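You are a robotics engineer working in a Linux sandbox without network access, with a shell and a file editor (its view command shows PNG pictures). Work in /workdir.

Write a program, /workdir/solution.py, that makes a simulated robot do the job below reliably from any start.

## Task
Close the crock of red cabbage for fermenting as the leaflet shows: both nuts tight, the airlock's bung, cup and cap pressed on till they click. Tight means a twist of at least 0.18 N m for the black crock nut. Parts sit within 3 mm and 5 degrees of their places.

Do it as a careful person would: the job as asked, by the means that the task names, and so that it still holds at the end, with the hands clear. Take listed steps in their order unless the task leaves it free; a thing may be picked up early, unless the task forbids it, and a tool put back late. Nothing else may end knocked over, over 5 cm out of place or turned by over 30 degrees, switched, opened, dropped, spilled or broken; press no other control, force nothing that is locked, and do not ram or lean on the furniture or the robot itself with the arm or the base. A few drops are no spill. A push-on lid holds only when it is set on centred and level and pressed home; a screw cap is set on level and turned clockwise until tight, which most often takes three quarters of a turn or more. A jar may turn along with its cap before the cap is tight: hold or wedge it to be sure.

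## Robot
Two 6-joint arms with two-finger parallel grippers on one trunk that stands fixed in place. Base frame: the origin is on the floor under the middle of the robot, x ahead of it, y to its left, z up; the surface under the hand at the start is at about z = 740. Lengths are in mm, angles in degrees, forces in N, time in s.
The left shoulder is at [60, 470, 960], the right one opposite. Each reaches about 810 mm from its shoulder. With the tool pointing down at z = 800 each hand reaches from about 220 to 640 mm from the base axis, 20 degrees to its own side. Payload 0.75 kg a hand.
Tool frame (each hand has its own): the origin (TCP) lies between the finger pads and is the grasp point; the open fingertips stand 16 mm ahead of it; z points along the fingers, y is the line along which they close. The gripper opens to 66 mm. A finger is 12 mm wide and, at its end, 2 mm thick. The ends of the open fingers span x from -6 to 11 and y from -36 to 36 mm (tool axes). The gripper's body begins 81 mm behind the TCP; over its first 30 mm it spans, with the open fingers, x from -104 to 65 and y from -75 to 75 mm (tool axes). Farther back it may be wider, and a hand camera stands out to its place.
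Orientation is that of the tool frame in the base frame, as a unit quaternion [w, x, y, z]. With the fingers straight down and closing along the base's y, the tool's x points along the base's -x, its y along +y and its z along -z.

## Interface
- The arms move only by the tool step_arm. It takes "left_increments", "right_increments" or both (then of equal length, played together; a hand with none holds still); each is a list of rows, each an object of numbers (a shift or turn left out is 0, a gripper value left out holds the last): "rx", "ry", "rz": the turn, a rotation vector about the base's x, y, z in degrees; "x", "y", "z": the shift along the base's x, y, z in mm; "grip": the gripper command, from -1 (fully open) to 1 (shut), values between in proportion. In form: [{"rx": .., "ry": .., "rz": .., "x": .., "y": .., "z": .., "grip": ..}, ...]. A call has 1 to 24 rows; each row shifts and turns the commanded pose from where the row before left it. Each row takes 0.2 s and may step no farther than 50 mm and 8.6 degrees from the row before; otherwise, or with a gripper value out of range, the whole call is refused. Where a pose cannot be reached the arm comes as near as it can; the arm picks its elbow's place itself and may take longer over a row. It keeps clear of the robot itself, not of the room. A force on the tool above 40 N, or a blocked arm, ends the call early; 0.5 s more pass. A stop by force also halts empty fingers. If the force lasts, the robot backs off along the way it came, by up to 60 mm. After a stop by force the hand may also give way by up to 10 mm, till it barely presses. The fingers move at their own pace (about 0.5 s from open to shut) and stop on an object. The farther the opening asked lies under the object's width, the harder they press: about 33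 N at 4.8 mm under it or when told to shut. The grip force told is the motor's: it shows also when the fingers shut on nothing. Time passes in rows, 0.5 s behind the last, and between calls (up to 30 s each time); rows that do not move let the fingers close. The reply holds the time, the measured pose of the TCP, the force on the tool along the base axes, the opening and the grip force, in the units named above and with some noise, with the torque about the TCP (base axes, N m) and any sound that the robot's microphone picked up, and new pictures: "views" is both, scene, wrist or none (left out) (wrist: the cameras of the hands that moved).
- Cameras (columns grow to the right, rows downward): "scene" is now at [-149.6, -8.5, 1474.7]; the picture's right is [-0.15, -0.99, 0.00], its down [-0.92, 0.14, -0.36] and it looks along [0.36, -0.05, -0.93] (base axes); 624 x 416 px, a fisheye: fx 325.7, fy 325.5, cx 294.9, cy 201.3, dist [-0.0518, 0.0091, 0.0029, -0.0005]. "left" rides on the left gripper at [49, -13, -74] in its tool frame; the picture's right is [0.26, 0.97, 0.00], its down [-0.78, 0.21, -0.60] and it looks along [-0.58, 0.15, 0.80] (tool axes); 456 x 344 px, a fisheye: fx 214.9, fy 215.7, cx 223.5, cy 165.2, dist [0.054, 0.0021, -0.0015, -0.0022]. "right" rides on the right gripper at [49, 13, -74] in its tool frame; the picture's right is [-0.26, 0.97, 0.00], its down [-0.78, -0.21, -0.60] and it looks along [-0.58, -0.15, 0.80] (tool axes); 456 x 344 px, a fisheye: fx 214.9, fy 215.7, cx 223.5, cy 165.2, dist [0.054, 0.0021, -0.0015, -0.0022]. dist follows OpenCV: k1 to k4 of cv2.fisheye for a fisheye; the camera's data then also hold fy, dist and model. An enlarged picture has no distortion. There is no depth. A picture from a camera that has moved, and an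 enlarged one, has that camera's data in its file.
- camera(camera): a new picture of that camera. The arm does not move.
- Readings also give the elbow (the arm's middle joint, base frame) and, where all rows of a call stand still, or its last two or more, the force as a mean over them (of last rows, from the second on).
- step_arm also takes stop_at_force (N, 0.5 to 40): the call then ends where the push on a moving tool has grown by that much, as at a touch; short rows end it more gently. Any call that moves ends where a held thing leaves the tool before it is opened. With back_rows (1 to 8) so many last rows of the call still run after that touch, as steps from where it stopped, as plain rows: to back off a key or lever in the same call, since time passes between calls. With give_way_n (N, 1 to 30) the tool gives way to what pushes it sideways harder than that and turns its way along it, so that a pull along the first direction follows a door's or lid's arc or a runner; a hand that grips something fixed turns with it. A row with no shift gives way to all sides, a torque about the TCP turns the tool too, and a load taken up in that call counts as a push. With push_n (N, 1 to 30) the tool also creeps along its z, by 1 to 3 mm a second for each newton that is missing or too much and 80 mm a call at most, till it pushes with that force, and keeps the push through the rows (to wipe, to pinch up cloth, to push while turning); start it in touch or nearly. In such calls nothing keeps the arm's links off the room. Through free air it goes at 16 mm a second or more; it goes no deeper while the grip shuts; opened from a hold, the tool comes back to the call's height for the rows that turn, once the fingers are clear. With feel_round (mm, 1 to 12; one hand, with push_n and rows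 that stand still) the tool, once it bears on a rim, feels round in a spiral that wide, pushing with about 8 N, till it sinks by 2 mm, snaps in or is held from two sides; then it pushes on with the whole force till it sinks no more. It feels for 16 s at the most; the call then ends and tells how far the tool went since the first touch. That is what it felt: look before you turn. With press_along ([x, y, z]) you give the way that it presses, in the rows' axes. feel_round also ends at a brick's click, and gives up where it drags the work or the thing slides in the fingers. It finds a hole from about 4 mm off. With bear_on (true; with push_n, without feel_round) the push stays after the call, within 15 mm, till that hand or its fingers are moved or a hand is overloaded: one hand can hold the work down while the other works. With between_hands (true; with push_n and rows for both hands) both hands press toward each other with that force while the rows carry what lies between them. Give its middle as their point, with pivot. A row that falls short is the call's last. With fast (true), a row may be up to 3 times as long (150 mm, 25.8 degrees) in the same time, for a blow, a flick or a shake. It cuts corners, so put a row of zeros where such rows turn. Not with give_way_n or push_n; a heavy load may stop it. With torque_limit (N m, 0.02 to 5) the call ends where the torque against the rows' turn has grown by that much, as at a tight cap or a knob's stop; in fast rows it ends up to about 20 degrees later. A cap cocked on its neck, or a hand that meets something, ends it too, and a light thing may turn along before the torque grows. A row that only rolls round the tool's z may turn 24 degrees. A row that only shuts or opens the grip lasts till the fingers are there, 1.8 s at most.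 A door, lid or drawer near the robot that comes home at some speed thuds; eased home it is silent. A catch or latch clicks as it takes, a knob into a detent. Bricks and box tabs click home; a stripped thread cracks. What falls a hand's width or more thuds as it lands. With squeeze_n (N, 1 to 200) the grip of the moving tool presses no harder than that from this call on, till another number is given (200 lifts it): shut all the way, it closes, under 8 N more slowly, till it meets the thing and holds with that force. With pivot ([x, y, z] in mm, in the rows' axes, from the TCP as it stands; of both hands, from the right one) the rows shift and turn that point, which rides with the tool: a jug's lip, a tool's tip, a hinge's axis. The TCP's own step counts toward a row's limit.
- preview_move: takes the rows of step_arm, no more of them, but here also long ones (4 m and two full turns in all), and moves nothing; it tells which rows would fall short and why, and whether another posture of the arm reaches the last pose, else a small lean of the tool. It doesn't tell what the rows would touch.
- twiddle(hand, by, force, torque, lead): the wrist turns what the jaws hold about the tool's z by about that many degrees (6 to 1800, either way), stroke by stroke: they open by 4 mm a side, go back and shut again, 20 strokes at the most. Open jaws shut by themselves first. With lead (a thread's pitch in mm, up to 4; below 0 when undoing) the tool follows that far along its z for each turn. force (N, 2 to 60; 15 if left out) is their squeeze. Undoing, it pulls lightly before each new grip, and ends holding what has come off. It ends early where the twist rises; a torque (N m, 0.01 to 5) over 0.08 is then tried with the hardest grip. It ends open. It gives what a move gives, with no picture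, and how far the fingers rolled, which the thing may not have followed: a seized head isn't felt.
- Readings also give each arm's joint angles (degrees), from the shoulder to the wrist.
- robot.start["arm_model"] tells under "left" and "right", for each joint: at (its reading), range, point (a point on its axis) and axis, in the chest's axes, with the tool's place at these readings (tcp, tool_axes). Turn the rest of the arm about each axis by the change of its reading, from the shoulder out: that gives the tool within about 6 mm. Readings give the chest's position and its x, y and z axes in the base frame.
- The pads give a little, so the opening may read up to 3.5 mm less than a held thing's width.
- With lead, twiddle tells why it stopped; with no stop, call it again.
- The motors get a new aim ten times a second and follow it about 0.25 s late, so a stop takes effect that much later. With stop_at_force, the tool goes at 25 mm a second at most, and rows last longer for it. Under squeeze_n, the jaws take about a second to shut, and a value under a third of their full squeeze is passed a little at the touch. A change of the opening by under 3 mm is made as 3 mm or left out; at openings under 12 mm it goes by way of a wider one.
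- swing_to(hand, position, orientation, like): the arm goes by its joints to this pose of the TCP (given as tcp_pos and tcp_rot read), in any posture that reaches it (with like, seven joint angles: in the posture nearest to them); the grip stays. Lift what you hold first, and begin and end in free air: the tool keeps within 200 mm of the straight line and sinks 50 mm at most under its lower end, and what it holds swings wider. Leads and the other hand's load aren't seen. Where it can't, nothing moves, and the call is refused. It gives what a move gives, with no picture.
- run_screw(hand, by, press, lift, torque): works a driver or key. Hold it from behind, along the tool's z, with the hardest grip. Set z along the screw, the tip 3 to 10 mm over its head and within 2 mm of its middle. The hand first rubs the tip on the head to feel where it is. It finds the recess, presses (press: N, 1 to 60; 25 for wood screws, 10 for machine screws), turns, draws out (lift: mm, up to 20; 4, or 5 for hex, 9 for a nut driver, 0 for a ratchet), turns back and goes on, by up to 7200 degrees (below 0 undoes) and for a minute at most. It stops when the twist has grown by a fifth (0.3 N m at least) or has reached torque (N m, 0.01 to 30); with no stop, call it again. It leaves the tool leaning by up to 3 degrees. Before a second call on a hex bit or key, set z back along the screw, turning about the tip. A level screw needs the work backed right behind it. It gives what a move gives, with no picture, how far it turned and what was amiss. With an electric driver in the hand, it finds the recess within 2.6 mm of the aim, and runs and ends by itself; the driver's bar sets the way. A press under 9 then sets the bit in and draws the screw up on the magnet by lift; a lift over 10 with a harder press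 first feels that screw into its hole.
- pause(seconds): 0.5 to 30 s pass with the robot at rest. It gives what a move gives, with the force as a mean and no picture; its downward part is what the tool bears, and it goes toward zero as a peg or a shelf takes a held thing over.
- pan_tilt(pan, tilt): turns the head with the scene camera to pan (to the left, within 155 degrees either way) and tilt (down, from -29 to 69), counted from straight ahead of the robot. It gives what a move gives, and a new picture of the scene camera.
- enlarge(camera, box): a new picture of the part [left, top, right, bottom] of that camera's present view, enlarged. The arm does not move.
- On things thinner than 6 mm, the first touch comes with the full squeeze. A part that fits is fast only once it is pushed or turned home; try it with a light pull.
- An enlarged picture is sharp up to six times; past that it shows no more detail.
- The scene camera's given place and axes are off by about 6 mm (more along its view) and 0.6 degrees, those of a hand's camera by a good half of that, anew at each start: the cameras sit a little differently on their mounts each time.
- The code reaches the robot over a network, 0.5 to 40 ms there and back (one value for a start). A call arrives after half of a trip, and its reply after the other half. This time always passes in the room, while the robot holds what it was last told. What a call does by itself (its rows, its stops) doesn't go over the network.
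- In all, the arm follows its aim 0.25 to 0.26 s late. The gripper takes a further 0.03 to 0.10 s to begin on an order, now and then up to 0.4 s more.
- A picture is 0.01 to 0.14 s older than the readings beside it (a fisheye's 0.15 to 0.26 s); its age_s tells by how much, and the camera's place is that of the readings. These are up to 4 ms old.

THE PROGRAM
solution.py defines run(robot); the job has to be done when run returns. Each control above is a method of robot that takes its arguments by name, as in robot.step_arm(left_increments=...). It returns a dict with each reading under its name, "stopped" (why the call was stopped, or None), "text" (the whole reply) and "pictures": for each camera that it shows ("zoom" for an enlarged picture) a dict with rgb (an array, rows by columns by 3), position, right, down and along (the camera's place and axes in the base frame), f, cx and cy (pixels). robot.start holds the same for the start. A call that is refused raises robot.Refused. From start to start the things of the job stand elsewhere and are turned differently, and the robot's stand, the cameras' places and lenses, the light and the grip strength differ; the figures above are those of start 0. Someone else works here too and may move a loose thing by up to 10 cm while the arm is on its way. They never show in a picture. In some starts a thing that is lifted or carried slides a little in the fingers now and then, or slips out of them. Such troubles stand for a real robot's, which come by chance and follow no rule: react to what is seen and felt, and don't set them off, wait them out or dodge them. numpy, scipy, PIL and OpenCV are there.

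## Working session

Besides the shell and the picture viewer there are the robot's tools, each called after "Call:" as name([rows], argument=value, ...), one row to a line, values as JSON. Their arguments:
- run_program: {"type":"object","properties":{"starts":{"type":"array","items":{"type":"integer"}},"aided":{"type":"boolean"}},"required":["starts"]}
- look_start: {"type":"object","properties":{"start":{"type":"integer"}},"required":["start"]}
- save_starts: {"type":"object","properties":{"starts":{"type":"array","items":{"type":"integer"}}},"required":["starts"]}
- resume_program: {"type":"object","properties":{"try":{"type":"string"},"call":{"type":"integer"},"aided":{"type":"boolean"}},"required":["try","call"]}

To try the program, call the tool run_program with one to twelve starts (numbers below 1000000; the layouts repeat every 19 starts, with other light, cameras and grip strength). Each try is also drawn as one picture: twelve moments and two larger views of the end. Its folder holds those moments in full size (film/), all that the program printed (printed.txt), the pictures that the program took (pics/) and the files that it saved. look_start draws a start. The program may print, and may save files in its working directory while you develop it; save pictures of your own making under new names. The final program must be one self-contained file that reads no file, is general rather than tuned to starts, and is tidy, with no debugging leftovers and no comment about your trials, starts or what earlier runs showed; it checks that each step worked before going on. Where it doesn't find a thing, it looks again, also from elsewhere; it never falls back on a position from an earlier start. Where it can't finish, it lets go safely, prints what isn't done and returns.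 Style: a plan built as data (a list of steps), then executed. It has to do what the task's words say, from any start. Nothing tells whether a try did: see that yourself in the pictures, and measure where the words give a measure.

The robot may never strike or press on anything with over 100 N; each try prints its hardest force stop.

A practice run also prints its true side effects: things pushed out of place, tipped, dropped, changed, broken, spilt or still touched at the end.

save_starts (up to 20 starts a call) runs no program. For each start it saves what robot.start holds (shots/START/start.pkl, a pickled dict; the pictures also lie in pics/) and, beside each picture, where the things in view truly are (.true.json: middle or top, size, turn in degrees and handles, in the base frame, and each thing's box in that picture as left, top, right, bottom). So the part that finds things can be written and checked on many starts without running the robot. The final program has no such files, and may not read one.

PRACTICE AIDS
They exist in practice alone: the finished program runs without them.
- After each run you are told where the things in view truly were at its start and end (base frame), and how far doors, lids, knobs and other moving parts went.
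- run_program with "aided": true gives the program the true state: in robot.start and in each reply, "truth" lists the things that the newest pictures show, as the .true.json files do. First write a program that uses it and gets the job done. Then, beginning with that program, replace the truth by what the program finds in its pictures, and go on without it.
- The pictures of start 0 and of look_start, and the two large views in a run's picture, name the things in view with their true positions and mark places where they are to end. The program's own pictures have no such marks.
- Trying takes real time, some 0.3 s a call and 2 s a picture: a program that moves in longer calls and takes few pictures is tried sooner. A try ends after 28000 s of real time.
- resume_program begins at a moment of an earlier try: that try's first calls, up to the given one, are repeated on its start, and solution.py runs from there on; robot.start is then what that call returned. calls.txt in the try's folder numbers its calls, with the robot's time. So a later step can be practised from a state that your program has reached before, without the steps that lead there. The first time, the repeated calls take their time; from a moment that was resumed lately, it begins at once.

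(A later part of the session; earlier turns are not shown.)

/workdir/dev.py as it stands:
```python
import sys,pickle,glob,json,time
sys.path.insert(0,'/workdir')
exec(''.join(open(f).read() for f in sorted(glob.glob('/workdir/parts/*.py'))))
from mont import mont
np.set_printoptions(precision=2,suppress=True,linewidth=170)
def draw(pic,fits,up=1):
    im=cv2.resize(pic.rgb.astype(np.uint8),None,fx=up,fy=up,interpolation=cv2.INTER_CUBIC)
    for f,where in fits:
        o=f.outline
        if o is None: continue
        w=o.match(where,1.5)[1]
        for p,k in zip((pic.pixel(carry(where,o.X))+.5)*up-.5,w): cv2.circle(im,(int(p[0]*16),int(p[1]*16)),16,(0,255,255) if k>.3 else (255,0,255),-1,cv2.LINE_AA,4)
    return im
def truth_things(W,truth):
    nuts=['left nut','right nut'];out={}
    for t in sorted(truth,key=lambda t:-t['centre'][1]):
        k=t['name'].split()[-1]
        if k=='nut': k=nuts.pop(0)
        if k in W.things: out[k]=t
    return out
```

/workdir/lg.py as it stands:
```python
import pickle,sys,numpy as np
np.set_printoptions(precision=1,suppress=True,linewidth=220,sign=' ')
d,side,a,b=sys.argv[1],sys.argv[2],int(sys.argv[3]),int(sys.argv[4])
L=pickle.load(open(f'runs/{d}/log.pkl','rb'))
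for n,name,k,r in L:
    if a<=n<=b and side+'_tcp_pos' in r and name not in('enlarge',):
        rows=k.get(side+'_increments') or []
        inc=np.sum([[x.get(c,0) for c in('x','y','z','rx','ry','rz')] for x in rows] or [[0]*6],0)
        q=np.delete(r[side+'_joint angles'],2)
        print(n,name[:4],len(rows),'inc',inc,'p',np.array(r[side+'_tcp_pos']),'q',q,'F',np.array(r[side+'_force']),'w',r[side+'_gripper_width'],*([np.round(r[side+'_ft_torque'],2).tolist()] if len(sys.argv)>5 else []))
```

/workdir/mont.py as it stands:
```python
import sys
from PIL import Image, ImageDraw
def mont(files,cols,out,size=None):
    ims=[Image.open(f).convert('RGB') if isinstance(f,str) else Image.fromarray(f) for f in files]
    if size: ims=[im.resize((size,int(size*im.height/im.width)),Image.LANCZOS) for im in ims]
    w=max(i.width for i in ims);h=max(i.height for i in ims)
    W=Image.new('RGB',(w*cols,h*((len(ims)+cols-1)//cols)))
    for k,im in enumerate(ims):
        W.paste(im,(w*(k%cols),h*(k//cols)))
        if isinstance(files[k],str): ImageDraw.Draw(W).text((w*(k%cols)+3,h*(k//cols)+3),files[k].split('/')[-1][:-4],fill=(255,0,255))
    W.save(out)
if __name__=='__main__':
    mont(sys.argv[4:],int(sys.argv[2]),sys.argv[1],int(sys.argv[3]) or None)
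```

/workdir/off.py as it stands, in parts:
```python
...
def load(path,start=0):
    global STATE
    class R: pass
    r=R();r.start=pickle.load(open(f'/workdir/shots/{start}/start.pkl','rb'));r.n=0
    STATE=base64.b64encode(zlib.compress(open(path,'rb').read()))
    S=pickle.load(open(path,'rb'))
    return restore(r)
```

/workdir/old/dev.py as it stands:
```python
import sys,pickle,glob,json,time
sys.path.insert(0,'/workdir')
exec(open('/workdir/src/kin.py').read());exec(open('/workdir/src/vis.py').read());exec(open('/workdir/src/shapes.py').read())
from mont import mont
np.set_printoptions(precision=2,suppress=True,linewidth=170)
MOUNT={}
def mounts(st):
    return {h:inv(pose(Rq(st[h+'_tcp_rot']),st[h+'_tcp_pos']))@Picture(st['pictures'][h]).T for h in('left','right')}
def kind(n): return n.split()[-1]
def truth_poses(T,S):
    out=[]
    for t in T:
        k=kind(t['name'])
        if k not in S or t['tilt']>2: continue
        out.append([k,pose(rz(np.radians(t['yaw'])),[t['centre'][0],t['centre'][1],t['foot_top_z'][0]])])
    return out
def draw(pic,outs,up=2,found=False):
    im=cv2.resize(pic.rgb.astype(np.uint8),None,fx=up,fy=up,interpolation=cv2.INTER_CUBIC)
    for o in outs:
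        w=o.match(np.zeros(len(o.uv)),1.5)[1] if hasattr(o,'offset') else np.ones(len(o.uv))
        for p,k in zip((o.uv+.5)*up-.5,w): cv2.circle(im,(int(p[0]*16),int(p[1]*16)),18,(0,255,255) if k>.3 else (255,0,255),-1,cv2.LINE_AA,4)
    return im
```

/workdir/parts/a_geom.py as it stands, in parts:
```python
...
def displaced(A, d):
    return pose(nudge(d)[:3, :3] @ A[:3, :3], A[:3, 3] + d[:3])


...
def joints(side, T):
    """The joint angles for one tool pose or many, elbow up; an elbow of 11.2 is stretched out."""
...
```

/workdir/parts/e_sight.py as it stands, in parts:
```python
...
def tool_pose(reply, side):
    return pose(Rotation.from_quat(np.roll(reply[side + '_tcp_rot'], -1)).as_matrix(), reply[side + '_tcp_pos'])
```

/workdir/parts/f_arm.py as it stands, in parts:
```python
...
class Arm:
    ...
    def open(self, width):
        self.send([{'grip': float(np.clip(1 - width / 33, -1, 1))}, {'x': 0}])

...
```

Call:
resume_program(try="023_start3", call=629, aided=true)

```text
start 3: the program ran to its end; ended at 1080 s after 246 calls; force stops 0; side effects: none; picture: runs/024_start3/film.png
truly, at the start (base frame, mm): red cabbage crock middle [475.0, 70.0, 806.0], turned -90.0 degrees; cabbage press middle [298.0, 314.0, 761.0], turned -91.0 degrees; crock weight middle [321.0, 197.0, 752.0], turned -70.0 degrees; crock gasket middle [502.0, 302.0, 744.0], turned 51.0 degrees; crock lid middle [513.0, -156.0, 754.0], turned 2.0 degrees; airlock float middle [362.0, -68.0, 759.0], turned 119.0 degrees; black crock nut middle [286.0, 86.0, 749.0], turned -68.0 degrees; black crock nut middle [357.0, 27.0, 749.0], turned -15.0 degrees; airlock bung middle [345.0, 99.0, 752.0], turned -121.0 degrees; airlock cup middle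 [282.0, -151.0, 760.0], turned 141.0 degrees; airlock cap middle [316.0, -211.0, 750.0], turned -20.0 degrees; airlock holder middle [297.0, -58.0, 750.0], turned -82.0 degrees; fermenting crock leaflet middle [677.0, 80.0, 943.0], turned -90.0 degrees
truly, at the end (base frame, mm): red cabbage crock middle [446.0, 72.0, 806.0], turned -115.0 degrees; crock gasket middle [447.0, 73.0, 844.0], turned -31.0 degrees; crock lid middle [447.0, 73.0, 863.0], turned 66.0 degrees; airlock float middle [362.0, -68.0, 759.0], turned 119.0 degrees; black crock nut middle [407.0, -14.0, 869.0], turned 75.0 degrees; black crock nut middle [486.0, 159.0, 869.0], turned -85.0 degrees; airlock bung middle [345.0, 99.0, 752.0], turned -121.0 degrees; airlock cup middle [282.0, -151.0, 760.0], turned 141.0 degrees; airlock cap middle [316.0, -211.0, 750.0], turned -20.0 degrees
truly, parts that move: light switch rocker turns from -7 (shut) to 7 (open) degrees: 7 at the start, 7 to 7 on the way, 7 at the end
-4.64] [0.02] 28.5 [49.1 47.7]
  stroke 712 gap 5.1 drift [-10.5    0.64] miss [ 0.19  0.54 -1.38] [ 3.8  -2.36 -5.63] [0.09] 29.2 [48.6 48.4]
  stroke 722 gap 4.9 drift [-13.1   1.2] miss [0.31 0.38 0.68] [ 6.64 -2.28 -3.11] [0.08] 28.9 [48.9 48. ]
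  stroke 731 gap 4.6 drift [-18.71   1.93] miss [-0.31  0.06 -0.78] [ 5.93 -4.85 -8.3 ] [0.06] 28.5 [49.1 46.6]
  stroke 741 gap 4.4 drift [-23.51   2.57] miss [ 0.63 -0.05 -1.9 ] [ 4.9  -2.82 -5.02] [0.07] 29.2 [49.4 46.2]
  stroke 749 gap 4.1 drift [-27.55   2.76] miss [-0.19  0.58 -0.6 ] [ 6.44 -2.55 -2.21] [0.1] 28.5 [49.5 46.4]
  stroke 759 gap 3.8 drift [-31.59   2.68] miss [-0.26 -0.66 -1.55] [ 4.22 -2.47 -3.74] [0.0] 28.9 [49.1 46.8]
  stroke 768 gap 3.6 drift [-33.88   3.2 ] miss [-0.49 -0.3   1.32] [ 6.39 -2.48 -2.59] [0.1] 28.9 [49.4 46.2]
  stroke 778 gap 3.4 drift [-36.98   3.58] miss [-0.45  0.71 -0.89] [ 7.83 -3.26 -0.51] [0.06] 28.5 [49.5 46.4]
  stroke 788 gap 3.2 drift [-42.57   4.59] miss [-0.77 -0.92 -2.78] [ 4.42 -3.03 -5.22] [0.09] 29.2 [49.3 45.9]
  stroke 797 gap 2.9 drift [-47.35   5.3 ] miss [0.09 0.42 1.07] [ 7.38 -2.13 -1.56] [0.01] 28.5 [49.6 45.7]
  stroke 807 gap 2.7 drift [-50.87   5.8 ] miss [-0.15  1.21 -0.64] [ 5.81 -2.35 -2.96] [0.09] 28.9 [49.4 45.8]
  stroke 816 gap 2.5 drift [-54.93   6.99] miss [-0.46  0.22 -0.71] [ 4.93 -1.38 -2.16] [0.05] 28.9 [49.5 45.6]
  stroke 822 gap 2.3 drift [-58.14   7.44] miss [-0.54  0.13  0.97] [ 4.29  0.23 -1.51] [0.07] 28.5 [49.6 45.5]
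  stroke 831 gap 2.0 drift [-61.06   6.98] miss [-0.3  -0.26 -1.15] [ 4.44 -1.22 -4.06] [0.07] 29.2 [49.3 45.6]
  stroke 841 gap 1.7 drift [-64.2    6.75] miss [-0.98  0.42 -2.8 ] [ 1.4   0.68 -3.08] [0.11] 28.5 [49.3 45.7]
  stroke 851 gap 1.6 drift [-64.41   5.86] miss [-0.01  1.97 -0.51] [ 2.08  0.49 -6.51] [0.05] 28.5 [49.2 45.3]
  stroke 858 gap 1.4 drift [-63.65   5.11] miss [ 0.29 -0.18 -1.03] [ 4.14  0.37 -5.14] [0.08] 28.5 [49.4 45.2]
  stroke 868 gap 1.2 drift [-64.99   3.7 ] miss [0.54 1.31 0.46] [ 5.77 -2.5  -2.29] [0.04] 28.9 [49.5 45.7]
>> 871 survey 
   vs truth: crock [5, 2, 1] t0/0; gasket [5, 0, 3] t1/0; lid [4, 1, 0] t0/0; float [6, 0, 0] t0/0; nut [7, -1, 1] t0/0; nut [1, 4, -1] t1/0; bung [4, 1, 0] t0/0; cup [5, 0, -1] t81/85; cap [5, -1, 1] t0/0
   vs truth: crock [5, 2, 1] t0/0 @[446.0, 72.0, 806.0] [740.0, 873.0]; lid [4, 1, 0] t0/0 @[447.0, 73.0, 863.0] [849.0, 877.0]; nut [7, -1, 1] t0/0 @[407.0, -14.0, 869.0] [860.0, 878.0]; nut [1, 4, -1] t1/0 @[486.0, 159.0, 869.0] [860.0, 878.0]
```

```bash
cd /workdir && grep -E "stroke|winder" runs/024_start3/printed.txt | head -8 | cut -c1-200; python3 lg.py 024_start3 right 652 735 | cut -c1-170
```

```text
winder right 21 36.421599439179474
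  stroke 666 gap 6.5 drift [-0.02 -0.03] miss [-0.38 -0.16 -0.75] [-1.2   0.27  0.01] [-0.04] 28.9 [47.9 52. ]
  stroke 676 gap 6.2 drift [ 0.83 -0.26] miss [-1.16  0.05 -0.58] [ 2.55 -0.16 -1.53] [0.11] 28.5 [48.7 49.5]
  stroke 686 gap 6.0 drift [-1.75 -0.34] miss [ 1.04  0.32 -0.04] [ 4.82 -1.47 -3.79] [0.12] 28.9 [49.1 48. ]
  stroke 693 gap 5.7 drift [-5.22 -0.4 ] miss [0.27 0.39 1.4 ] [ 4.39 -2.24 -4.02] [0.07] 28.9 [49.2 47.6]
  stroke 703 gap 5.4 drift [-7.09 -0.12] miss [0.76 0.83 0.22] [ 6.8  -3.68 -4.64] [0.02] 28.5 [49.1 47.7]
  stroke 712 gap 5.1 drift [-10.5    0.64] miss [ 0.19  0.54 -1.38] [ 3.8  -2.36 -5.63] [0.09] 29.2 [48.6 48.4]
  stroke 722 gap 4.9 drift [-13.1   1.2] miss [0.31 0.38 0.68] [ 6.64 -2.28 -3.11] [0.08] 28.9 [48.9 48. ]
652 step 9 inc [ -1.6  -4.9 -41.   -1.4   3.1   8.9] p [477.6 -23.7 926.3] q [ 42.4  44.8  48.8  14.8  70.1 -45.4] F [ 3.1  3.   4.3] w 42.1
653 step 3 inc [-1.9  1.4 -7.8 -0.6  0.4  0.7] p [476.2 -24.  919. ] q [ 42.4  45.3  49.1  15.   70.  -46.2] F [ 1.9  1.4  3.3] w 42.1
655 step 3 inc [-0.9  0.8 -4.1 -0.  -0.2 -0. ] p [474.6 -24.6 912.4] q [ 42.5  45.4  50.2  15.   69.3 -46.2] F [ 5.2  3.4  3.9] w 42.1
656 step 6 inc [ -1.6   0.9 -26.4  -0.1   0.3   0.3] p [474.7 -23.4 888.3] q [ 42.6  46.7  52.4  15.2  66.  -47.3] F [ 2.3  0.6  3.6] w 42.1
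657 step 1 inc [ 0.3  0.6 -4.8  0.2 -0.1 -0. ] p [474.8 -23.  883.2] q [ 42.6  46.9  52.9  15.3  65.3 -47.5] F [ 3.7  2.2  3. ] w 42.1
658 step 1 inc [ 0.3  0.4 -3.5  0.1 -0.1 -0. ] p [474.3 -22.2 879. ] q [ 42.7  47.   53.7  15.6  64.2 -47.7] F [ 2.9  2.9  3. ] w 42.1
659 step 1 inc [ 0.6 -0.1 -0.9  0.1 -0.1  0.1] p [474.  -22.3 878.4] q [ 42.7  47.   53.7  15.6  64.2 -47.7] F [-0.8 -1.4  3.2] w 42.1
660 step 2 inc [ 0.7  0.6  6.4  0.4 -0.4  0. ] p [473.9 -22.4 876.9] q [ 42.7  47.1  54.   15.6  63.9 -48.2] F [-5.5 -5.  -1. ] w 42.1
662 step 1 inc [ 0.5 -0.2  0.9 -0.1 -0.  -0.2] p [474.  -22.4 876.9] q [ 42.7  47.1  54.   15.6  63.9 -48.2] F [-5.2 -4.4 -0.6] w 42.1
663 step 1 inc [ 0.9  0.1  0.8 -0.  -0.2 -0.1] p [474.1 -22.  879. ] q [ 42.7  47.1  53.5  15.6  64.4 -48.2] F [-11.7 -10.2  -1.5] w 42.1
664 step 1 inc [ 0.9 -0.2 -0.4 -0.  -0.2 -0.3] p [476.  -22.1 879. ] q [ 42.7  47.1  53.5  15.2  64.  -47.9] F [-1.5 -2.2  1.1] w 42.1
665 step 4 inc [ 0  0  0  0  0  0] p [475.5 -21.6 878.9] q [ 42.8  47.1  53.5  15.1  64.  -47.6] F [-2.5 -1.7  1.2] w 28.9
666 step 13 inc [ -0.1   2.5   4.7  -2.1  -7.5 -73.2] p [478.7 -21.9 883.5] q [ 52.9  48.   51.9 -20.6  65.8  46.7] F [ 5.1  4.4  1.4] w 28.9
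667 step 2 inc [ 0  0  0  0  0  0] p [478.  -20.8 883.5] q [ 53.1  48.   51.9 -20.8  65.8  47. ] F [-1.7 -3.4  0.3] w 42.1
668 step 13 inc [ 0.1 -2.5 -4.7  2.3  7.4 73.2] p [475.1 -22.  868.6] q [ 42.9  48.1  53.4  14.7  63.8 -47. ] F [ 11.1   9.9   0.1] w 42.1
670 step 1 inc [ 0.5 -0.9  6.1 -0.5  0.1  0.2] p [473.2 -23.6 868.1] q [ 42.8  48.1  53.4  14.9  64.5 -47.5] F [ 2.7  2.9 -2.7] w 42.1
671 step 1 inc [ 1.9  0.2  6.4 -0.1 -0.3 -0.2] p [474.8 -24.8 874.3] q [ 42.8  48.2  52.   14.4  66.2 -46.8] F [-4.6 -4.  -5.1] w 42.1
672 step 1 inc [ 1.   1.1  2.8  0.  -0.4 -0. ] p [476.8 -23.9 878.8] q [ 42.8  48.2  51.   14.   66.7 -46.8] F [-5.6 -5.2 -3.7] w 42.1
673 step 1 inc [-0.1  0.6  0.  -0.1 -0.2 -0.1] p [478.5 -24.5 879.2] q [ 42.7  48.2  51.   13.6  66.5 -46.4] F [ 3.5  2.5 -1.2] w 42.1
674 step 1 inc [-1.1  1.  -0.2 -0.   0.   0.1] p [477.8 -22.9 879.4] q [ 42.9  48.2  51.   13.6  66.3 -46.2] F [ 3.5  2.  -1.6] w 42.1
675 step 4 inc [ 0  0  0  0  0  0] p [476.4 -21.9 879.9] q [ 43.1  48.1  51.   13.6  66.3 -46.2] F [ 1.5  2.6  0.3] w 28.5
676 step 13 inc [ -1.1   2.8   4.4  -0.7  -5.7 -73.5] p [475.5 -21.7 885.1] q [ 52.8  48.8  49.4 -18.6  68.7  45.1] F [-12.5 -17.2  -5.6] w 28.5
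677 step 2 inc [ 0  0  0  0  0  0] p [476.5 -20.  888.4] q [ 53.   48.8  49.  -19.4  68.8  45.6] F [-6.2 -8.7 -2.6] w 42.5
678 step 13 inc [ 1.1 -2.8 -4.4  0.9  5.6 73.5] p [477.9 -19.  878.9] q [ 43.2  48.9  49.7  13.4  66.7 -46. ] F [ 12.4  12.4   0.5] w 42.5
680 step 1 inc [-2.9 -2.3  0.2 -1.2  0.6 -0.1] p [476.5 -22.5 878.4] q [ 43.2  48.9  49.8  13.   67.6 -45.6] F [ 7.6  5.9 -1.7] w 42.5
681 step 1 inc [-1.6 -0.2  0.6 -0.7 -0.  -0. ] p [475.8 -23.6 877.9] q [ 43.2  48.9  49.7  12.6  68.1 -45.2] F [ 4.2  4.4 -2.7] w 42.5
682 step 1 inc [-1.2  0.5  0.9 -0.4 -0.1  0.1] p [473.2 -24.3 878. ] q [ 43.6  48.8  49.6  11.8  68.8 -44.8] F [10.2  9.7 -0.8] w 42.5
683 step 1 inc [ 0.3  0.9  1.   0.1 -0.2  0. ] p [473.1 -24.3 878.2] q [ 43.6  48.8  49.5  11.7  68.8 -44.7] F [ 0.5 -1.1 -3.8] w 42.5
684 step 1 inc [ 0.4  0.9  0.8  0.1 -0.2  0. ] p [472.8 -23.1 879.6] q [ 43.7  48.8  49.3  11.7  68.9 -44.6] F [ 6.5  5.7 -1.1] w 42.5
685 step 4 inc [ 0  0  0  0  0  0] p [472.3 -22.2 880.4] q [ 43.8  48.8  49.2  11.7  69.  -44.7] F [-2.6 -2.6 -3.4] w 28.9
686 step 13 inc [  0.9   3.4   4.    0.4  -5.7 -73.3] p [472.1 -20.3 887.4] q [ 52.8  49.1  48.  -17.2  70.5  43.6] F [-13.6 -19.4 -10.9] w 28.9
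687 step 2 inc [ 0  0  0  0  0  0] p [474.3 -19.5 890.9] q [ 52.8  49.1  47.5 -18.   70.5  43.9] F [-3.6 -3.9 -1.6] w 41.7
688 step 13 inc [-0.9 -3.4 -4.  -0.2  5.6 73.3] p [472.2 -19.8 878.4] q [ 44.1  49.   49.1  11.4  68.5 -44.3] F [14.5 13.6 -0.4] w 41.7
690 step 1 inc [-1.6 -1.9  0.3 -0.7  0.4 -0.1] p [469.5 -22.2 877.9] q [ 44.   49.   49.1  11.5  69.7 -44.4] F [ 0.6  1.8 -4.7] w 41.7
691 step 1 inc [ 0.5 -0.4  0.8 -0.3 -0.2 -0.3] p [470.  -23.1 877.9] q [ 44.   49.   49.1  11.1  69.7 -44.2] F [ 5.8  6.5 -2.4] w 41.7
692 step 4 inc [ 0  0  0  0  0  0] p [469.7 -23.4 879.1] q [ 44.   49.   48.9  11.1  70.1 -43.8] F [ 0.9  2.4 -1.6] w 28.9
693 step 13 inc [  1.3   3.3   3.3   0.5  -5.3 -73.2] p [469.5 -19.5 887.4] q [ 52.7  49.3  47.5 -16.3  71.3  43.5] F [ -7.7  -9.3 -10. ] w 28.9
694 step 2 inc [ 0  0  0  0  0  0] p [471.7 -20.6 888.6] q [ 52.7  49.3  47.4 -17.   71.3  44. ] F [-3.8 -5.4 -2.2] w 42.1
695 step 13 inc [-1.3 -3.3 -3.3 -0.3  5.2 73.3] p [471.2 -22.8 879. ] q [ 44.1  49.1  48.6  10.6  69.9 -43.6] F [ 14.8  14.8   0.1] w 42.1
697 step 1 inc [-1.9  0.1  0.3 -0.3  0.2 -0. ] p [470.3 -23.4 879.4] q [ 44.1  49.1  48.6  10.7  70.2 -43.7] F [ 5.3  5.7 -2.7] w 42.1
698 step 1 inc [-0.9  0.7  0.1 -0.2 -0.1 -0.1] p [470.2 -23.3 880.2] q [ 44.1  49.   48.7  10.7  70.2 -43.7] F [13.3 13.8 -0.4] w 42.1
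699 step 1 inc [-0.8  0.6 -0.4 -0.2 -0.1 -0. ] p [469.2 -24.  879.3] q [ 44.2  48.8  49.2  10.7  70.  -43.7] F [ 14.8  13.9   0. ] w 42.1
700 step 1 inc [-0.3  1.   0.2 -0.  -0.2 -0.1] p [468.9 -23.9 879.2] q [ 44.3  48.7  49.2  10.3  70.  -43.6] F [11.8 11.3 -0.6] w 42.1
701 step 1 inc [-0.1  0.9  0.3  0.1 -0.1 -0. ] p [468.1 -23.1 879.4] q [ 44.4  48.7  49.2  10.3  70.  -43.4] F [ 4.1  4.1 -2.6] w 42.1
702 step 4 inc [ 0  0  0  0  0  0] p [467.6 -22.8 879.7] q [ 44.6  48.7  49.1  10.   70.1 -43.1] F [ 5.1  5.3 -0.9] w 28.5
703 step 13 inc [  1.3   3.1   4.1   1.5  -5.4 -73.1] p [465.5 -18.  888.2] q [ 53.2  49.1  47.6 -16.6  71.7  44. ] F [-4.4 -4.1 -9.1] w 28.5
704 step 2 inc [ 0  0  0  0  0  0] p [468.7 -17.6 892.8] q [ 53.2  49.2  46.9 -17.3  71.8  44.4] F [-6.1 -7.8 -3.8] w 42.5
705 step 13 inc [-1.3 -3.1 -4.1 -1.2  5.3 73.1] p [467.  -18.4 881.5] q [ 45.   49.2  48.    9.6  70.3 -42.3] F [13.8 14.2 -0.8] w 42.5
707 step 1 inc [-1.5 -2.  -0.9 -0.6  0.5  0. ] p [463.9 -20.8 879.2] q [ 45.   48.7  49.3   9.9  70.3 -42.8] F [ 13.9  15.1   0.6] w 42.5
708 step 1 inc [ 0.8 -0.3  0.4 -0.1 -0.2 -0.1] p [463.6 -21.8 879. ] q [ 45.   48.7  49.2   9.8  70.6 -42.4] F [-1.2  0.1 -4.8] w 42.5
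709 step 1 inc [ 1.   0.3  0.6  0.  -0.4  0. ] p [464.8 -22.1 880.8] q [ 45.   48.7  48.9   9.4  70.7 -42.4] F [ 3.9  2.7 -1.6] w 42.5
710 step 1 inc [ 0.3  0.5 -0.5  0.1 -0.2  0.1] p [465.2 -21.8 881.2] q [ 45.   48.7  48.9   9.4  70.6 -42.5] F [-1.5 -1.5 -3. ] w 42.5
711 step 4 inc [ 0  0  0  0  0  0] p [465.  -20.7 881.7] q [ 45.1  48.6  48.9   9.4  70.4 -42.6] F [-0.1  1.  -1.6] w 29.2
712 step 13 inc [  1.4   3.    3.8   1.9  -4.9 -72.9] p [465.2 -18.8 889.1] q [ 53.   48.7  48.2 -16.   71.3  43.6] F [-10.  -11.7 -10.8] w 29.2
713 step 2 inc [ 0  0  0  0  0  0] p [467.2 -20.1 889.9] q [ 53.   48.8  48.  -16.7  71.5  43.8] F [-4.5 -5.  -1.7] w 42.1
714 step 13 inc [-1.4 -3.  -3.8 -1.6  4.8 72.9] p [468.2 -19.7 885.1] q [ 45.1  48.9  47.8   9.   70.7 -41.8] F [ 5.1  6.5 -1.4] w 42.1
716 step 1 inc [-3.6 -1.1 -2.9 -0.6  0.7  0.2] p [465.7 -20.6 882.2] q [ 45.   48.8  48.4   9.4  70.7 -42.5] F [10.4 11.6 -0.6] w 42.1
717 step 1 inc [-1.7 -0.1 -1.3 -0.3  0.2 -0.1] p [464.1 -22.5 879. ] q [ 45.   48.7  49.1   9.4  70.7 -42.5] F [ 9.7  9.3 -0.2] w 42.1
718 step 1 inc [-0.7  1.   0.7 -0.  -0.  -0.1] p [463.4 -22.9 878.7] q [ 45.   48.7  49.1   9.4  71.  -42.5] F [ 1.4  1.7 -2.2] w 42.1
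719 step 1 inc [-0.3  1.3  0.9  0.1 -0.1 -0.1] p [463.  -22.8 878.8] q [ 45.1  48.7  49.1   9.2  71.  -41.9] F [ 7.1  6.9 -2. ] w 42.1
720 step 1 inc [-0.1  1.2  0.8  0.1 -0.2  0.1] p [462.7 -21.1 879.4] q [ 45.2  48.7  49.1   9.2  70.6 -41.9] F [12.  11.2 -0.2] w 42.1
721 step 4 inc [ 0  0  0  0  0  0] p [462.  -20.3 879.9] q [ 45.4  48.7  49.1   9.1  70.6 -41.9] F [ 2.9  2.7 -0.1] w 28.9
722 step 13 inc [  1.5   2.3   3.8   1.4  -5.4 -73. ] p [459.9 -18.7 886.8] q [ 53.4  49.   47.9 -15.7  72.6  43.8] F [-13.2 -17.  -12. ] w 28.9
723 step 2 inc [ 0  0  0  0  0  0] p [462.9 -17.6 891.2] q [ 53.4  49.   47.1 -16.4  72.7  43.9] F [-5.4 -8.2 -3.8] w 41.7
724 step 13 inc [-1.5 -2.3 -3.8 -1.2  5.3 73. ] p [461.  -18.5 877.3] q [ 45.7  48.9  49.    8.6  70.4 -41.5] F [12.5 13.5 -0.6] w 41.7
726 step 1 inc [-2.7 -1.3  1.7 -0.8  0.5 -0. ] p [457.9 -21.  876.7] q [ 45.7  48.9  49.    8.7  71.5 -41.7] F [ 1.9  1.5 -3.5] w 41.7
727 step 1 inc [-0.5  0.6  2.1 -0.2 -0.1 -0.2] p [457.4 -21.8 877. ] q [ 45.7  48.9  48.9   8.6  72.  -41.5] F [-2.  -1.9 -4.4] w 41.7
728 step 1 inc [-0.2  1.1  2.  -0.1 -0.3 -0.1] p [458.  -21.9 878.7] q [ 45.7  48.9  48.6   8.4  72.2 -40.9] F [-2.  -1.3 -5.6] w 41.7
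729 step 1 inc [-0.6  1.2  0.9 -0.1 -0.3  0.1] p [457.5 -19.9 881. ] q [ 46.1  48.9  48.1   7.9  72.4 -40.5] F [-2.4 -2.5 -4.3] w 41.7
730 step 4 inc [ 0  0  0  0  0  0] p [456.9 -18.9 882.5] q [ 46.2  48.8  48.    7.8  72.5 -40.5] F [ 5.9  6.7 -0.3] w 28.9
731 step 13 inc [  2.1   2.1   3.5   2.2  -5.  -73.3] p [455.2 -15.6 891.9] q [ 53.8  49.1  46.4 -15.   74.3  43.9] F [-10.8 -14.6 -11.7] w 28.5
732 step 2 inc [ 0  0  0  0  0  0] p [458.3 -14.4 897.3] q [ 53.8  49.2  45.6 -15.9  74.5  44.5] F [-1.6 -1.4 -1.4] w 41.3
733 step 13 inc [-2.1 -2.1 -3.5 -2.   4.9 73.3] p [457.2 -15.7 886.5] q [ 46.4  49.1  46.8   7.7  73.  -40.1] F [ 4.7  6.  -2.3] w 41.3
735 step 1 inc [-3.3 -2.3 -3.6 -1.   0.5  0. ] p [456.  -18.8 884.3] q [ 46.4  49.   47.2   7.4  73.4 -40.3] F [12.9 13.  -0.2] w 41.3
```

```bash
cd /workdir && cat > cmdlog.py <<'EOF'
"""cmdlog.py side from to start run[:upto] ... : true command vs reading"""
from dev import *
np.set_printoptions(precision=1,sign=' ')
side,a,b,s=sys.argv[1],int(sys.argv[2]),int(sys.argv[3]),sys.argv[4]
st=pickle.load(open(f'shots/{s}/start.pkl','rb'));C=tool_pose(st,side)
for run in sys.argv[5:]:
    run,up=(run.split(':')+[1e9])[:2]
    for n,name,k,r in pickle.load(open(f'runs/{run}/log.pkl','rb')):
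        if n>float(up): break
        if name!='step_arm' or side+'_increments' not in k: continue
        for x in k[side+'_increments']: C=displaced(C,np.array([x.get(c,0) for c in('x','y','z','rx','ry','rz')]))
        if r['stopped']: C=tool_pose(r,side)
        if a<=n<=b:
            q=joints(side,tool_pose(r,side));print(n,len(k[side+'_increments']),'cmd',joints(side,C),'lead',joints(side,C)-q,'F',np.array(r[side+'_force']),r[side+'_gripper_width'])
EOF
python3 cmdlog.py right 598 700 3 019_start3:370 023_start3:629 024_start3
```

```text
598 21 cmd [ 44.6  42.7  51.5   9.   65.7 -32.7] lead [ 0.2 -1.7  2.8 -1.  -2.8  0.6] F [-13.  -12.4  -3.7] 28.9
603 3 cmd [ 44.3  41.   52.7   9.3  65.2 -33.6] lead [ 0.2 -3.4  3.5 -0.9 -3.1  0.2] F [ 12.3  12.1   1.6] 28.9
604 6 cmd [ 44.3  41.1  56.5   9.8  61.3 -34.8] lead [ 0.4 -3.   3.  -0.9 -2.9  0.6] F [ 11.   10.6   0.9] 28.9
609 1 cmd [ 44.4  41.1  56.5   9.8  61.3 -34.6] lead [ 0.5 -3.   3.  -1.  -2.9  0.8] F [ 8.2  7.3  0.1] 28.9
610 1 cmd [ 44.5  41.2  56.5   9.8  61.3 -34.5] lead [ 0.6 -3.   3.  -1.  -3.   1. ] F [ 7.2  8.6  0.5] 28.9
611 1 cmd [ 44.6  41.2  56.5   9.7  61.2 -34.3] lead [ 0.7 -3.   3.  -1.  -3.1  1.1] F [ 9.6  7.2  0.7] 28.9
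612 1 cmd [ 44.7  41.2  56.5   9.7  61.1 -34.1] lead [ 0.7 -2.8  2.6 -1.1 -2.9  1. ] F [ 3.4  4.5 -0.8] 28.9
613 1 cmd [ 44.7  41.3  56.8   9.7  60.5 -34.3] lead [ 0.6 -2.8  2.7 -1.  -2.6  0.6] F [ 10.8   9.7   1. ] 28.9
614 1 cmd [ 44.7  41.4  57.2   9.8  60.2 -34.6] lead [ 0.6 -2.7  2.8 -1.1 -2.7  0.9] F [ 8.5  9.3  1.8] 28.9
615 1 cmd [ 44.7  41.5  57.5   9.8  59.9 -34.6] lead [ 0.5 -2.6  3.1 -1.  -2.9  0.9] F [ 9.6  8.2  2. ] 28.9
616 1 cmd [ 44.6  41.6  57.9   9.8  59.6 -34.7] lead [ 0.5 -2.4  3.  -1.1 -2.8  1.1] F [-0.4 -0.2 -0.5] 28.9
617 1 cmd [ 44.6  41.8  58.2   9.9  59.2 -34.7] lead [ 0.5 -2.2  2.6 -1.2 -2.8  1. ] F [ 8.3  8.2  0.6] 28.9
618 1 cmd [ 44.6  41.9  58.4   9.8  58.7 -34.8] lead [ 0.5 -2.2  2.7 -1.3 -3.2  1.1] F [-1.7 -1.4  0.8] 28.9
619 1 cmd [ 44.6  41.9  58.6   9.8  58.2 -34.8] lead [ 0.5 -1.9  2.6 -1.3 -2.9  1. ] F [ 4.7  5.7  2.9] 28.9
620 1 cmd [ 44.6  42.   58.9   9.8  58.  -34.9] lead [ 0.5 -2.   3.2 -1.3 -3.2  0.8] F [ 0.   0.1  0.5] 28.9
621 1 cmd [ 44.6  42.1  59.1   9.8  57.9 -35. ] lead [ 0.5 -1.8  2.4 -1.3 -2.5  0.8] F [ 7.   6.6  3. ] 28.9
626 1 cmd [ 44.6  42.1  59.1   9.8  58.  -35.1] lead [ 0.6 -1.9  2.4 -1.3 -2.5  0.8] F [ 3.7  4.8  0.8] 28.9
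627 1 cmd [ 44.7  42.1  59.1   9.8  57.9 -35.2] lead [ 0.7 -1.8  2.3 -1.3 -2.8  0.9] F [-9.4 -8.5 -2.7] 28.9
628 1 cmd [ 44.7  42.1  59.1   9.8  57.7 -35.2] lead [ 0.7 -1.8  2.3 -1.5 -2.8  1.1] F [-2.9 -3.9  0.1] 28.9
629 1 cmd [ 44.8  42.1  59.1   9.7  57.6 -35.1] lead [ 0.7 -1.8  2.4 -1.4 -2.8  1.1] F [-5.6 -5.9 -0.5] 28.9
630 1 cmd [ 44.8  42.3  59.4   9.8  57.2 -35.1] lead [ 0.8 -1.7  2.7 -1.3 -3.2  1.1] F [-4.4 -5.4 -0.3] 28.5
631 1 cmd [ 44.9  42.4  59.6   9.8  56.9 -35.2] lead [ 0.7 -1.6  3.  -1.4 -3.1  1. ] F [ 1.4  0.6  2.3] 28.5
632 1 cmd [ 44.8  42.5  59.9   9.9  56.8 -35.2] lead [ 0.7 -1.5  3.  -1.2 -2.8  0.9] F [-1.4 -2.3  1.4] 28.5
633 1 cmd [ 44.8  42.6  60.1   9.9  56.7 -35.3] lead [ 0.6 -1.4  2.6 -1.1 -2.4  0.8] F [ 3.7  3.6  2.8] 28.5
634 1 cmd [ 44.8  42.7  60.4  10.1  56.5 -35.5] lead [ 0.6 -1.2  2.4 -0.9 -2.4  0.9] F [-1.4 -1.5  1.9] 28.5
635 1 cmd [ 44.8  42.9  60.6  10.3  56.1 -35.6] lead [ 0.6 -1.1  2.6 -0.9 -2.8  1.1] F [ 2.6  1.7  3.8] 28.5
636 1 cmd [ 44.7  43.   60.9  10.5  55.6 -35.6] lead [ 0.6 -1.   2.8 -1.1 -3.1  1.1] F [-0.5 -1.2  2.7] 28.5
637 1 cmd [ 44.7  43.1  61.1  10.5  55.2 -35.6] lead [ 0.6 -1.2  2.9 -1.1 -3.2  0.9] F [-1.1 -0.8  2.8] 28.5
638 1 cmd [ 44.7  43.3  61.3  10.4  54.8 -35.8] lead [ 0.6 -1.2  3.2 -1.1 -3.5  0.5] F [-1.1 -2.7  5.4] 28.5
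639 1 cmd [ 44.7  43.4  61.6  10.4  54.4 -36.1] lead [ 0.6 -1.1  3.3 -0.9 -3.7 -0.1] F [  2.7   1.9  12.1] 28.5
640 1 cmd [ 44.7  43.6  61.8  10.5  54.1 -36.6] lead [ 0.6 -0.7  3.1 -1.2 -3.5  0.3] F [  3.1   2.2  13.6] 28.5
641 2 cmd [ 44.4  42.1  61.7  10.7  54.6 -36.4] lead [ 0.3 -2.2  3.1 -0.9 -3.2  0.4] F [-1.7  0.3  1.7] 28.5
646 2 cmd [ 44.4  42.1  61.7  10.7  54.6 -36.4] lead [ 0.4 -2.2  2.8 -1.3 -2.8  0.9] F [ 6.5  6.8  1.5] 35.5
647 6 cmd [ 44.4  39.9  59.   10.3  58.3 -35.5] lead [ 0.5 -4.   2.5 -1.4 -2.8  1.3] F [-1.6 -1.8 -5.6] 35.5
649 8 cmd [ 44.4  39.1  52.7   9.4  65.5 -33.8] lead [ 0.6 -4.1  2.4 -1.4 -2.4  0.9] F [-0.7 -0.9 -6. ] 35.5
651 2 cmd [ 44.4  39.1  52.7   9.4  65.5 -33.8] lead [ 0.6 -4.1  2.8 -1.4 -2.7  0.9] F [-1.5 -1.8 -4.6] 42.1
652 9 cmd [ 42.7  43.1  52.7  14.3  67.  -45.5] lead [ 0.3 -1.6  3.6 -0.5 -3.  -0.1] F [ 3.1  3.   4.3] 42.1
653 3 cmd [ 42.9  43.9  52.4  14.3  67.1 -45.9] lead [ 0.5 -1.3  3.1 -0.7 -2.8  0.1] F [ 1.9  1.4  3.3] 42.1
655 3 cmd [ 43.1  43.9  53.3  14.1  66.1 -45.9] lead [ 0.6 -1.5  3.1 -0.9 -3.3  0.3] F [ 5.2  3.4  3.9] 42.1
656 6 cmd [ 43.2  45.2  56.   14.7  62.6 -47.1] lead [ 0.7 -1.4  3.3 -0.6 -3.3  0.2] F [ 2.3  0.6  3.6] 42.1
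657 1 cmd [ 43.3  45.4  56.5  14.8  61.6 -47.4] lead [ 0.6 -1.4  3.5 -0.5 -3.6  0.1] F [ 3.7  2.2  3. ] 42.1
658 1 cmd [ 43.3  45.6  56.9  15.   60.9 -47.6] lead [ 0.6 -1.3  3.1 -0.6 -3.2 -0. ] F [ 2.9  2.9  3. ] 42.1
659 1 cmd [ 43.2  45.7  57.   15.   60.7 -47.8] lead [ 0.5 -1.2  3.  -0.6 -3.3 -0.2] F [-0.8 -1.4  3.2] 42.1
660 2 cmd [ 43.2  45.1  56.9  15.   60.7 -47.8] lead [ 0.5 -1.9  2.8 -0.7 -3.2  0.3] F [-5.5 -5.  -1. ] 42.1
662 1 cmd [ 43.2  45.1  56.7  14.8  60.9 -47.5] lead [ 0.6 -1.9  2.7 -0.9 -3.   0.6] F [-5.2 -4.4 -0.6] 42.1
663 1 cmd [ 43.2  45.1  56.6  14.6  60.9 -47.3] lead [ 0.5 -1.9  2.9 -1.1 -3.4  0.9] F [-11.7 -10.2  -1.5] 42.1
664 1 cmd [ 43.2  45.1  56.6  14.4  60.6 -47. ] lead [ 0.5 -1.9  3.1 -0.9 -3.3  0.9] F [-1.5 -2.2  1.1] 42.1
665 4 cmd [ 43.2  45.1  56.6  14.4  60.6 -47. ] lead [ 0.4 -2.   3.2 -0.7 -3.4  0.4] F [-2.5 -1.7  1.2] 28.9
666 13 cmd [ 53.8  47.6  51.9 -22.   66.1  48.2] lead [ 0.9 -0.3 -0.1 -1.3  0.4  1.3] F [ 5.1  4.4  1.4] 28.9
667 2 cmd [ 53.8  47.6  51.9 -22.   66.1  48.2] lead [ 0.7 -0.4  0.2 -1.1  0.2  1. ] F [-1.7 -3.4  0.3] 42.1
668 13 cmd [ 43.2  45.1  56.6  14.4  60.6 -47. ] lead [ 0.3 -3.   3.3 -0.4 -3.2 -0.1] F [ 11.1   9.9   0.1] 42.1
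670 1 cmd [ 43.2  45.1  55.4  13.9  62.3 -46.7] lead [ 0.4 -3.   1.9 -1.  -2.2  0.8] F [ 2.7  2.9 -2.7] 42.1
671 1 cmd [ 43.2  45.   54.2  13.4  63.3 -46.2] lead [ 0.5 -3.1  2.2 -1.  -2.9  0.6] F [-4.6 -4.  -5.1] 42.1
672 1 cmd [ 43.3  45.   53.7  13.1  63.4 -46. ] lead [ 0.6 -3.1  2.5 -1.1 -3.2  0.8] F [-5.6 -5.2 -3.7] 42.1
673 1 cmd [ 43.4  45.   53.7  12.8  63.3 -45.7] lead [ 0.7 -3.2  2.7 -0.8 -3.3  0.6] F [ 3.5  2.5 -1.2] 42.1
674 1 cmd [ 43.6  45.   53.7  12.8  63.3 -45.7] lead [ 0.7 -3.1  2.7 -0.8 -3.   0.4] F [ 3.5  2.  -1.6] 42.1
675 4 cmd [ 43.6  45.   53.7  12.8  63.3 -45.7] lead [ 0.5 -3.1  2.8 -0.9 -3.2  0.6] F [ 1.5  2.6  0.3] 28.5
676 13 cmd [ 53.5  47.7  48.7 -20.3  68.9  46.7] lead [ 0.8 -1.  -0.9 -1.6  0.2  1.5] F [-12.5 -17.2  -5.6] 28.5
677 2 cmd [ 53.5  47.7  48.7 -20.3  68.9  46.7] lead [ 0.5 -1.1 -0.3 -0.9  0.1  1. ] F [-6.2 -8.7 -2.6] 42.5
678 13 cmd [ 43.6  45.   53.7  12.8  63.3 -45.7] lead [ 0.4 -3.9  4.  -0.6 -3.4  0.3] F [ 12.4  12.4   0.5] 42.5
680 1 cmd [ 43.8  45.   53.4  12.   64.7 -45. ] lead [ 0.7 -3.7  3.5 -1.2 -2.8  0.8] F [ 7.6  5.9 -1.7] 42.5
681 1 cmd [ 44.   45.   53.1  11.4  65.4 -44.4] lead [ 0.8 -3.9  3.6 -1.2 -2.9  0.7] F [ 4.2  4.4 -2.7] 42.5
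682 1 cmd [ 44.3  45.   52.9  11.   65.8 -44.1] lead [ 0.7 -3.7  3.2 -0.9 -3.   0.6] F [10.2  9.7 -0.8] 42.5
683 1 cmd [ 44.3  45.   52.7  10.9  65.7 -44.1] lead [ 0.7 -3.7  3.1 -0.9 -3.1  0.5] F [ 0.5 -1.1 -3.8] 42.5
684 1 cmd [ 44.4  45.   52.6  10.9  65.6 -44.1] lead [ 0.7 -3.7  3.2 -0.8 -3.3  0.4] F [ 6.5  5.7 -1.1] 42.5
685 4 cmd [ 44.4  45.   52.6  10.9  65.6 -44.1] lead [ 0.6 -3.7  3.3 -0.9 -3.3  0.6] F [-2.6 -2.6 -3.4] 28.9
686 13 cmd [ 53.5  47.7  47.7 -19.2  70.3  45.7] lead [ 0.8 -1.4 -0.3 -1.9 -0.2  2.1] F [-13.6 -19.4 -10.9] 28.9
687 2 cmd [ 53.5  47.7  47.7 -19.2  70.3  45.7] lead [ 0.7 -1.4  0.1 -1.3 -0.1  1.8] F [-3.6 -3.9 -1.6] 41.7
688 13 cmd [ 44.4  45.   52.6  10.9  65.6 -44.1] lead [ 0.3 -4.   3.5 -0.5 -2.9  0.1] F [14.5 13.6 -0.4] 41.7
690 1 cmd [ 44.4  45.   52.4  10.5  66.6 -43.6] lead [ 0.4 -4.   3.3 -1.1 -3.   0.8] F [ 0.6  1.8 -4.7] 41.7
691 1 cmd [ 44.5  45.   52.2  10.   66.8 -43.2] lead [ 0.5 -4.   3.2 -1.1 -3.   1. ] F [ 5.8  6.5 -2.4] 41.7
692 4 cmd [ 44.5  45.   52.2  10.   66.8 -43.2] lead [ 0.5 -3.9  3.3 -1.1 -3.3  0.6] F [ 0.9  2.4 -1.6] 28.9
693 13 cmd [ 53.2  47.7  47.4 -18.1  71.3  45.3] lead [ 0.4 -1.5 -0.2 -1.9  0.1  1.8] F [ -7.7  -9.3 -10. ] 28.9
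694 2 cmd [ 53.2  47.7  47.4 -18.1  71.3  45.3] lead [ 0.4 -1.5 -0.2 -1.   0.2  1.2] F [-3.8 -5.4 -2.2] 42.1
695 13 cmd [ 44.5  45.   52.2  10.   66.8 -43.2] lead [ 0.4 -4.2  3.7 -0.5 -3.2  0.4] F [ 14.8  14.8   0.1] 42.1
697 1 cmd [ 44.7  45.   52.1   9.8  67.3 -42.9] lead [ 0.6 -4.1  3.5 -1.  -2.9  0.9] F [ 5.3  5.7 -2.7] 42.1
698 1 cmd [ 44.9  45.   52.    9.6  67.3 -42.6] lead [ 0.8 -3.9  3.2 -1.3 -2.7  1.1] F [13.3 13.8 -0.4] 42.1
699 1 cmd [ 45.1  45.   52.    9.3  67.3 -42.3] lead [ 0.9 -3.8  2.9 -1.4 -2.8  1.3] F [ 14.8  13.9   0. ] 42.1
700 1 cmd [ 45.2  45.   52.    9.   67.2 -42.1] lead [ 0.9 -3.8  2.8 -1.3 -2.8  1.3] F [11.8 11.3 -0.6] 42.1
```

```bash
cd /workdir && python3 - <<'EOF'
import pickle,glob
for s in range(19):
    st=pickle.load(open(f'shots/{s}/start.pkl','rb'));print(s,st['left_tcp_pos'],st['left_tcp_rot'],st['right_tcp_pos'],st['right_tcp_rot'])
for run in ('019_start3','023_start3','024_start3'):
    L=pickle.load(open(f'runs/{run}/log.pkl','rb'))
    print(run,L[0][0],L[-1][0],[(n,r['stopped']) for n,name,k,r in L if r.get('stopped')])
print(L[0][3]['text'])
EOF
head -5 runs/024_start3/calls.txt | cut -c1-300
```

```text
0 [343.4, 83.6, 983.2] [-0.004, 0.001, 1.0, 0.005] [372.5, -246.9, 1064.4] [-0.004, -0.001, 1.0, -0.003]
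1 [266.6, 114.6, 1083.8] [-0.004, 0.0, 1.0, 0.006] [367.4, -200.3, 1038.6] [-0.004, -0.002, 1.0, -0.004]
2 [340.3, 243.9, 1093.8] [-0.004, 0.0, 1.0, 0.004] [345.5, -78.2, 1042.3] [-0.003, -0.001, 1.0, -0.005]
3 [307.1, 177.1, 1077.7] [-0.003, 0.001, 1.0, 0.004] [325.9, -139.0, 1027.9] [-0.004, 0.0, 1.0, -0.004]
4 [380.4, 172.2, 983.7] [-0.005, 0.001, 1.0, 0.004] [356.5, -218.3, 1059.7] [-0.004, -0.001, 1.0, -0.003]
5 [340.3, 98.7, 983.6] [-0.003, 0.001, 1.0, 0.005] [426.3, -285.7, 1044.7] [-0.005, 0.0, 1.0, -0.003]
6 [311.8, 168.8, 1110.5] [-0.003, 0.001, 1.0, 0.004] [338.0, -104.6, 1028.8] [-0.004, -0.001, 1.0, -0.005]
7 [338.3, 104.8, 1029.4] [-0.003, 0.0, 1.0, 0.005] [319.0, -154.5, 1065.6] [-0.003, -0.001, 1.0, -0.004]
8 [269.0, 109.4, 1063.0] [-0.003, 0.001, 1.0, 0.005] [337.3, -106.6, 1029.8] [-0.003, 0.0, 1.0, -0.005]
9 [366.3, 309.6, 1058.3] [-0.005, 0.0, 1.0, 0.002] [349.5, -54.8, 1022.2] [-0.004, -0.001, 1.0, -0.006]
10 [333.1, 120.7, 983.5] [-0.005, 0.001, 1.0, 0.005] [371.6, -191.5, 1030.7] [-0.004, -0.001, 1.0, -0.004]
11 [286.9, 43.7, 1037.8] [-0.003, 0.001, 1.0, 0.006] [339.5, -244.6, 1108.3] [-0.004, 0.0, 1.0, -0.004]
12 [338.1, 105.4, 984.1] [-0.003, 0.0, 1.0, 0.005] [439.5, -329.1, 1050.6] [-0.005, -0.001, 1.0, -0.001]
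13 [347.5, 232.6, 1051.1] [-0.004, 0.0, 1.0, 0.004] [349.6, -53.0, 982.9] [-0.004, -0.001, 1.0, -0.006]
14 [362.7, 289.1, 1029.1] [-0.004, 0.001, 1.0, 0.004] [352.1, -32.6, 982.4] [-0.004, -0.001, 1.0, -0.007]
15 [337.8, 105.4, 1033.2] [-0.005, 0.001, 1.0, 0.006] [377.5, -180.2, 1012.9] [-0.004, -0.002, 1.0, -0.004]
16 [332.2, 123.2, 1023.7] [-0.003, 0.001, 1.0, 0.005] [383.0, -167.6, 984.6] [-0.004, -0.001, 1.0, -0.004]
17 [383.6, 166.7, 983.8] [-0.004, 0.0, 1.0, 0.005] [336.3, -109.9, 983.7] [-0.004, -0.002, 1.0, -0.004]
18 [340.2, 98.7, 1021.3] [-0.004, 0.0, 1.0, 0.006] [418.5, -256.7, 1026.0] [-0.005, -0.002, 1.0, -0.003]
019_start3 1 370 [(70, 'stopped in row 19 (left hand): the held thing left the tool; the commanded pose is now the measured one')]
023_start3 371 908 [(881, 'stopped in row 12 (right hand): the held thing left the tool; the commanded pose is now the measured one'), (907, 'stopped in row 5 (right hand): the arm was blocked; the commanded pose is now the measured one')]
024_start3 630 875 []
t: 751.0
left_tcp_pos: [264.0, 492.6, 1086.8]
left_tcp_rot: [0.069, 0.008, 0.998, 0.01]
left_force: [1.5, 0.4, 0.2]
left_ft_torque: [-0.02, 0.0, 0.04]
left_gripper_width: 41.7
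left_grip_force: 0.1
left_joint angles: [-6.1, -34.2, 0.0, 115.9, -0.2, 90.3, -7.0]
left_elbow: [-59.0, 457.0, 1241.9]
right_tcp_pos: [476.3, -20.8, 893.3]
right_tcp_rot: [0.157, -0.607, 0.772, 0.102]
right_force: [-4.4, -5.4, -0.3]
right_ft_torque: [-0.17, 0.16, 0.07]
right_gripper_width: 28.5
right_grip_force: 31.6
right_joint angles: [44.1, 44.0, 0.0, 56.5, 11.0, 60.6, -36.2]
right_elbow: [241.1, -295.0, 1134.0]
right joints allow a turn about the tool's z of: [210.0, -140.0]
chest position: [-0.1, -0.2, 960.1]
chest axes: [[1.0, 0.0, 0.0], [0.0, 1.0, 0.0], [0.0, 0.0, 1.0]]
head pan, tilt: [0.0, 48.0]
1 4.6 s step_arm
2 9.6 s step_arm
3 10.7 s pan_tilt
4 10.8 s enlarge
5 10.9 s enlarge
```

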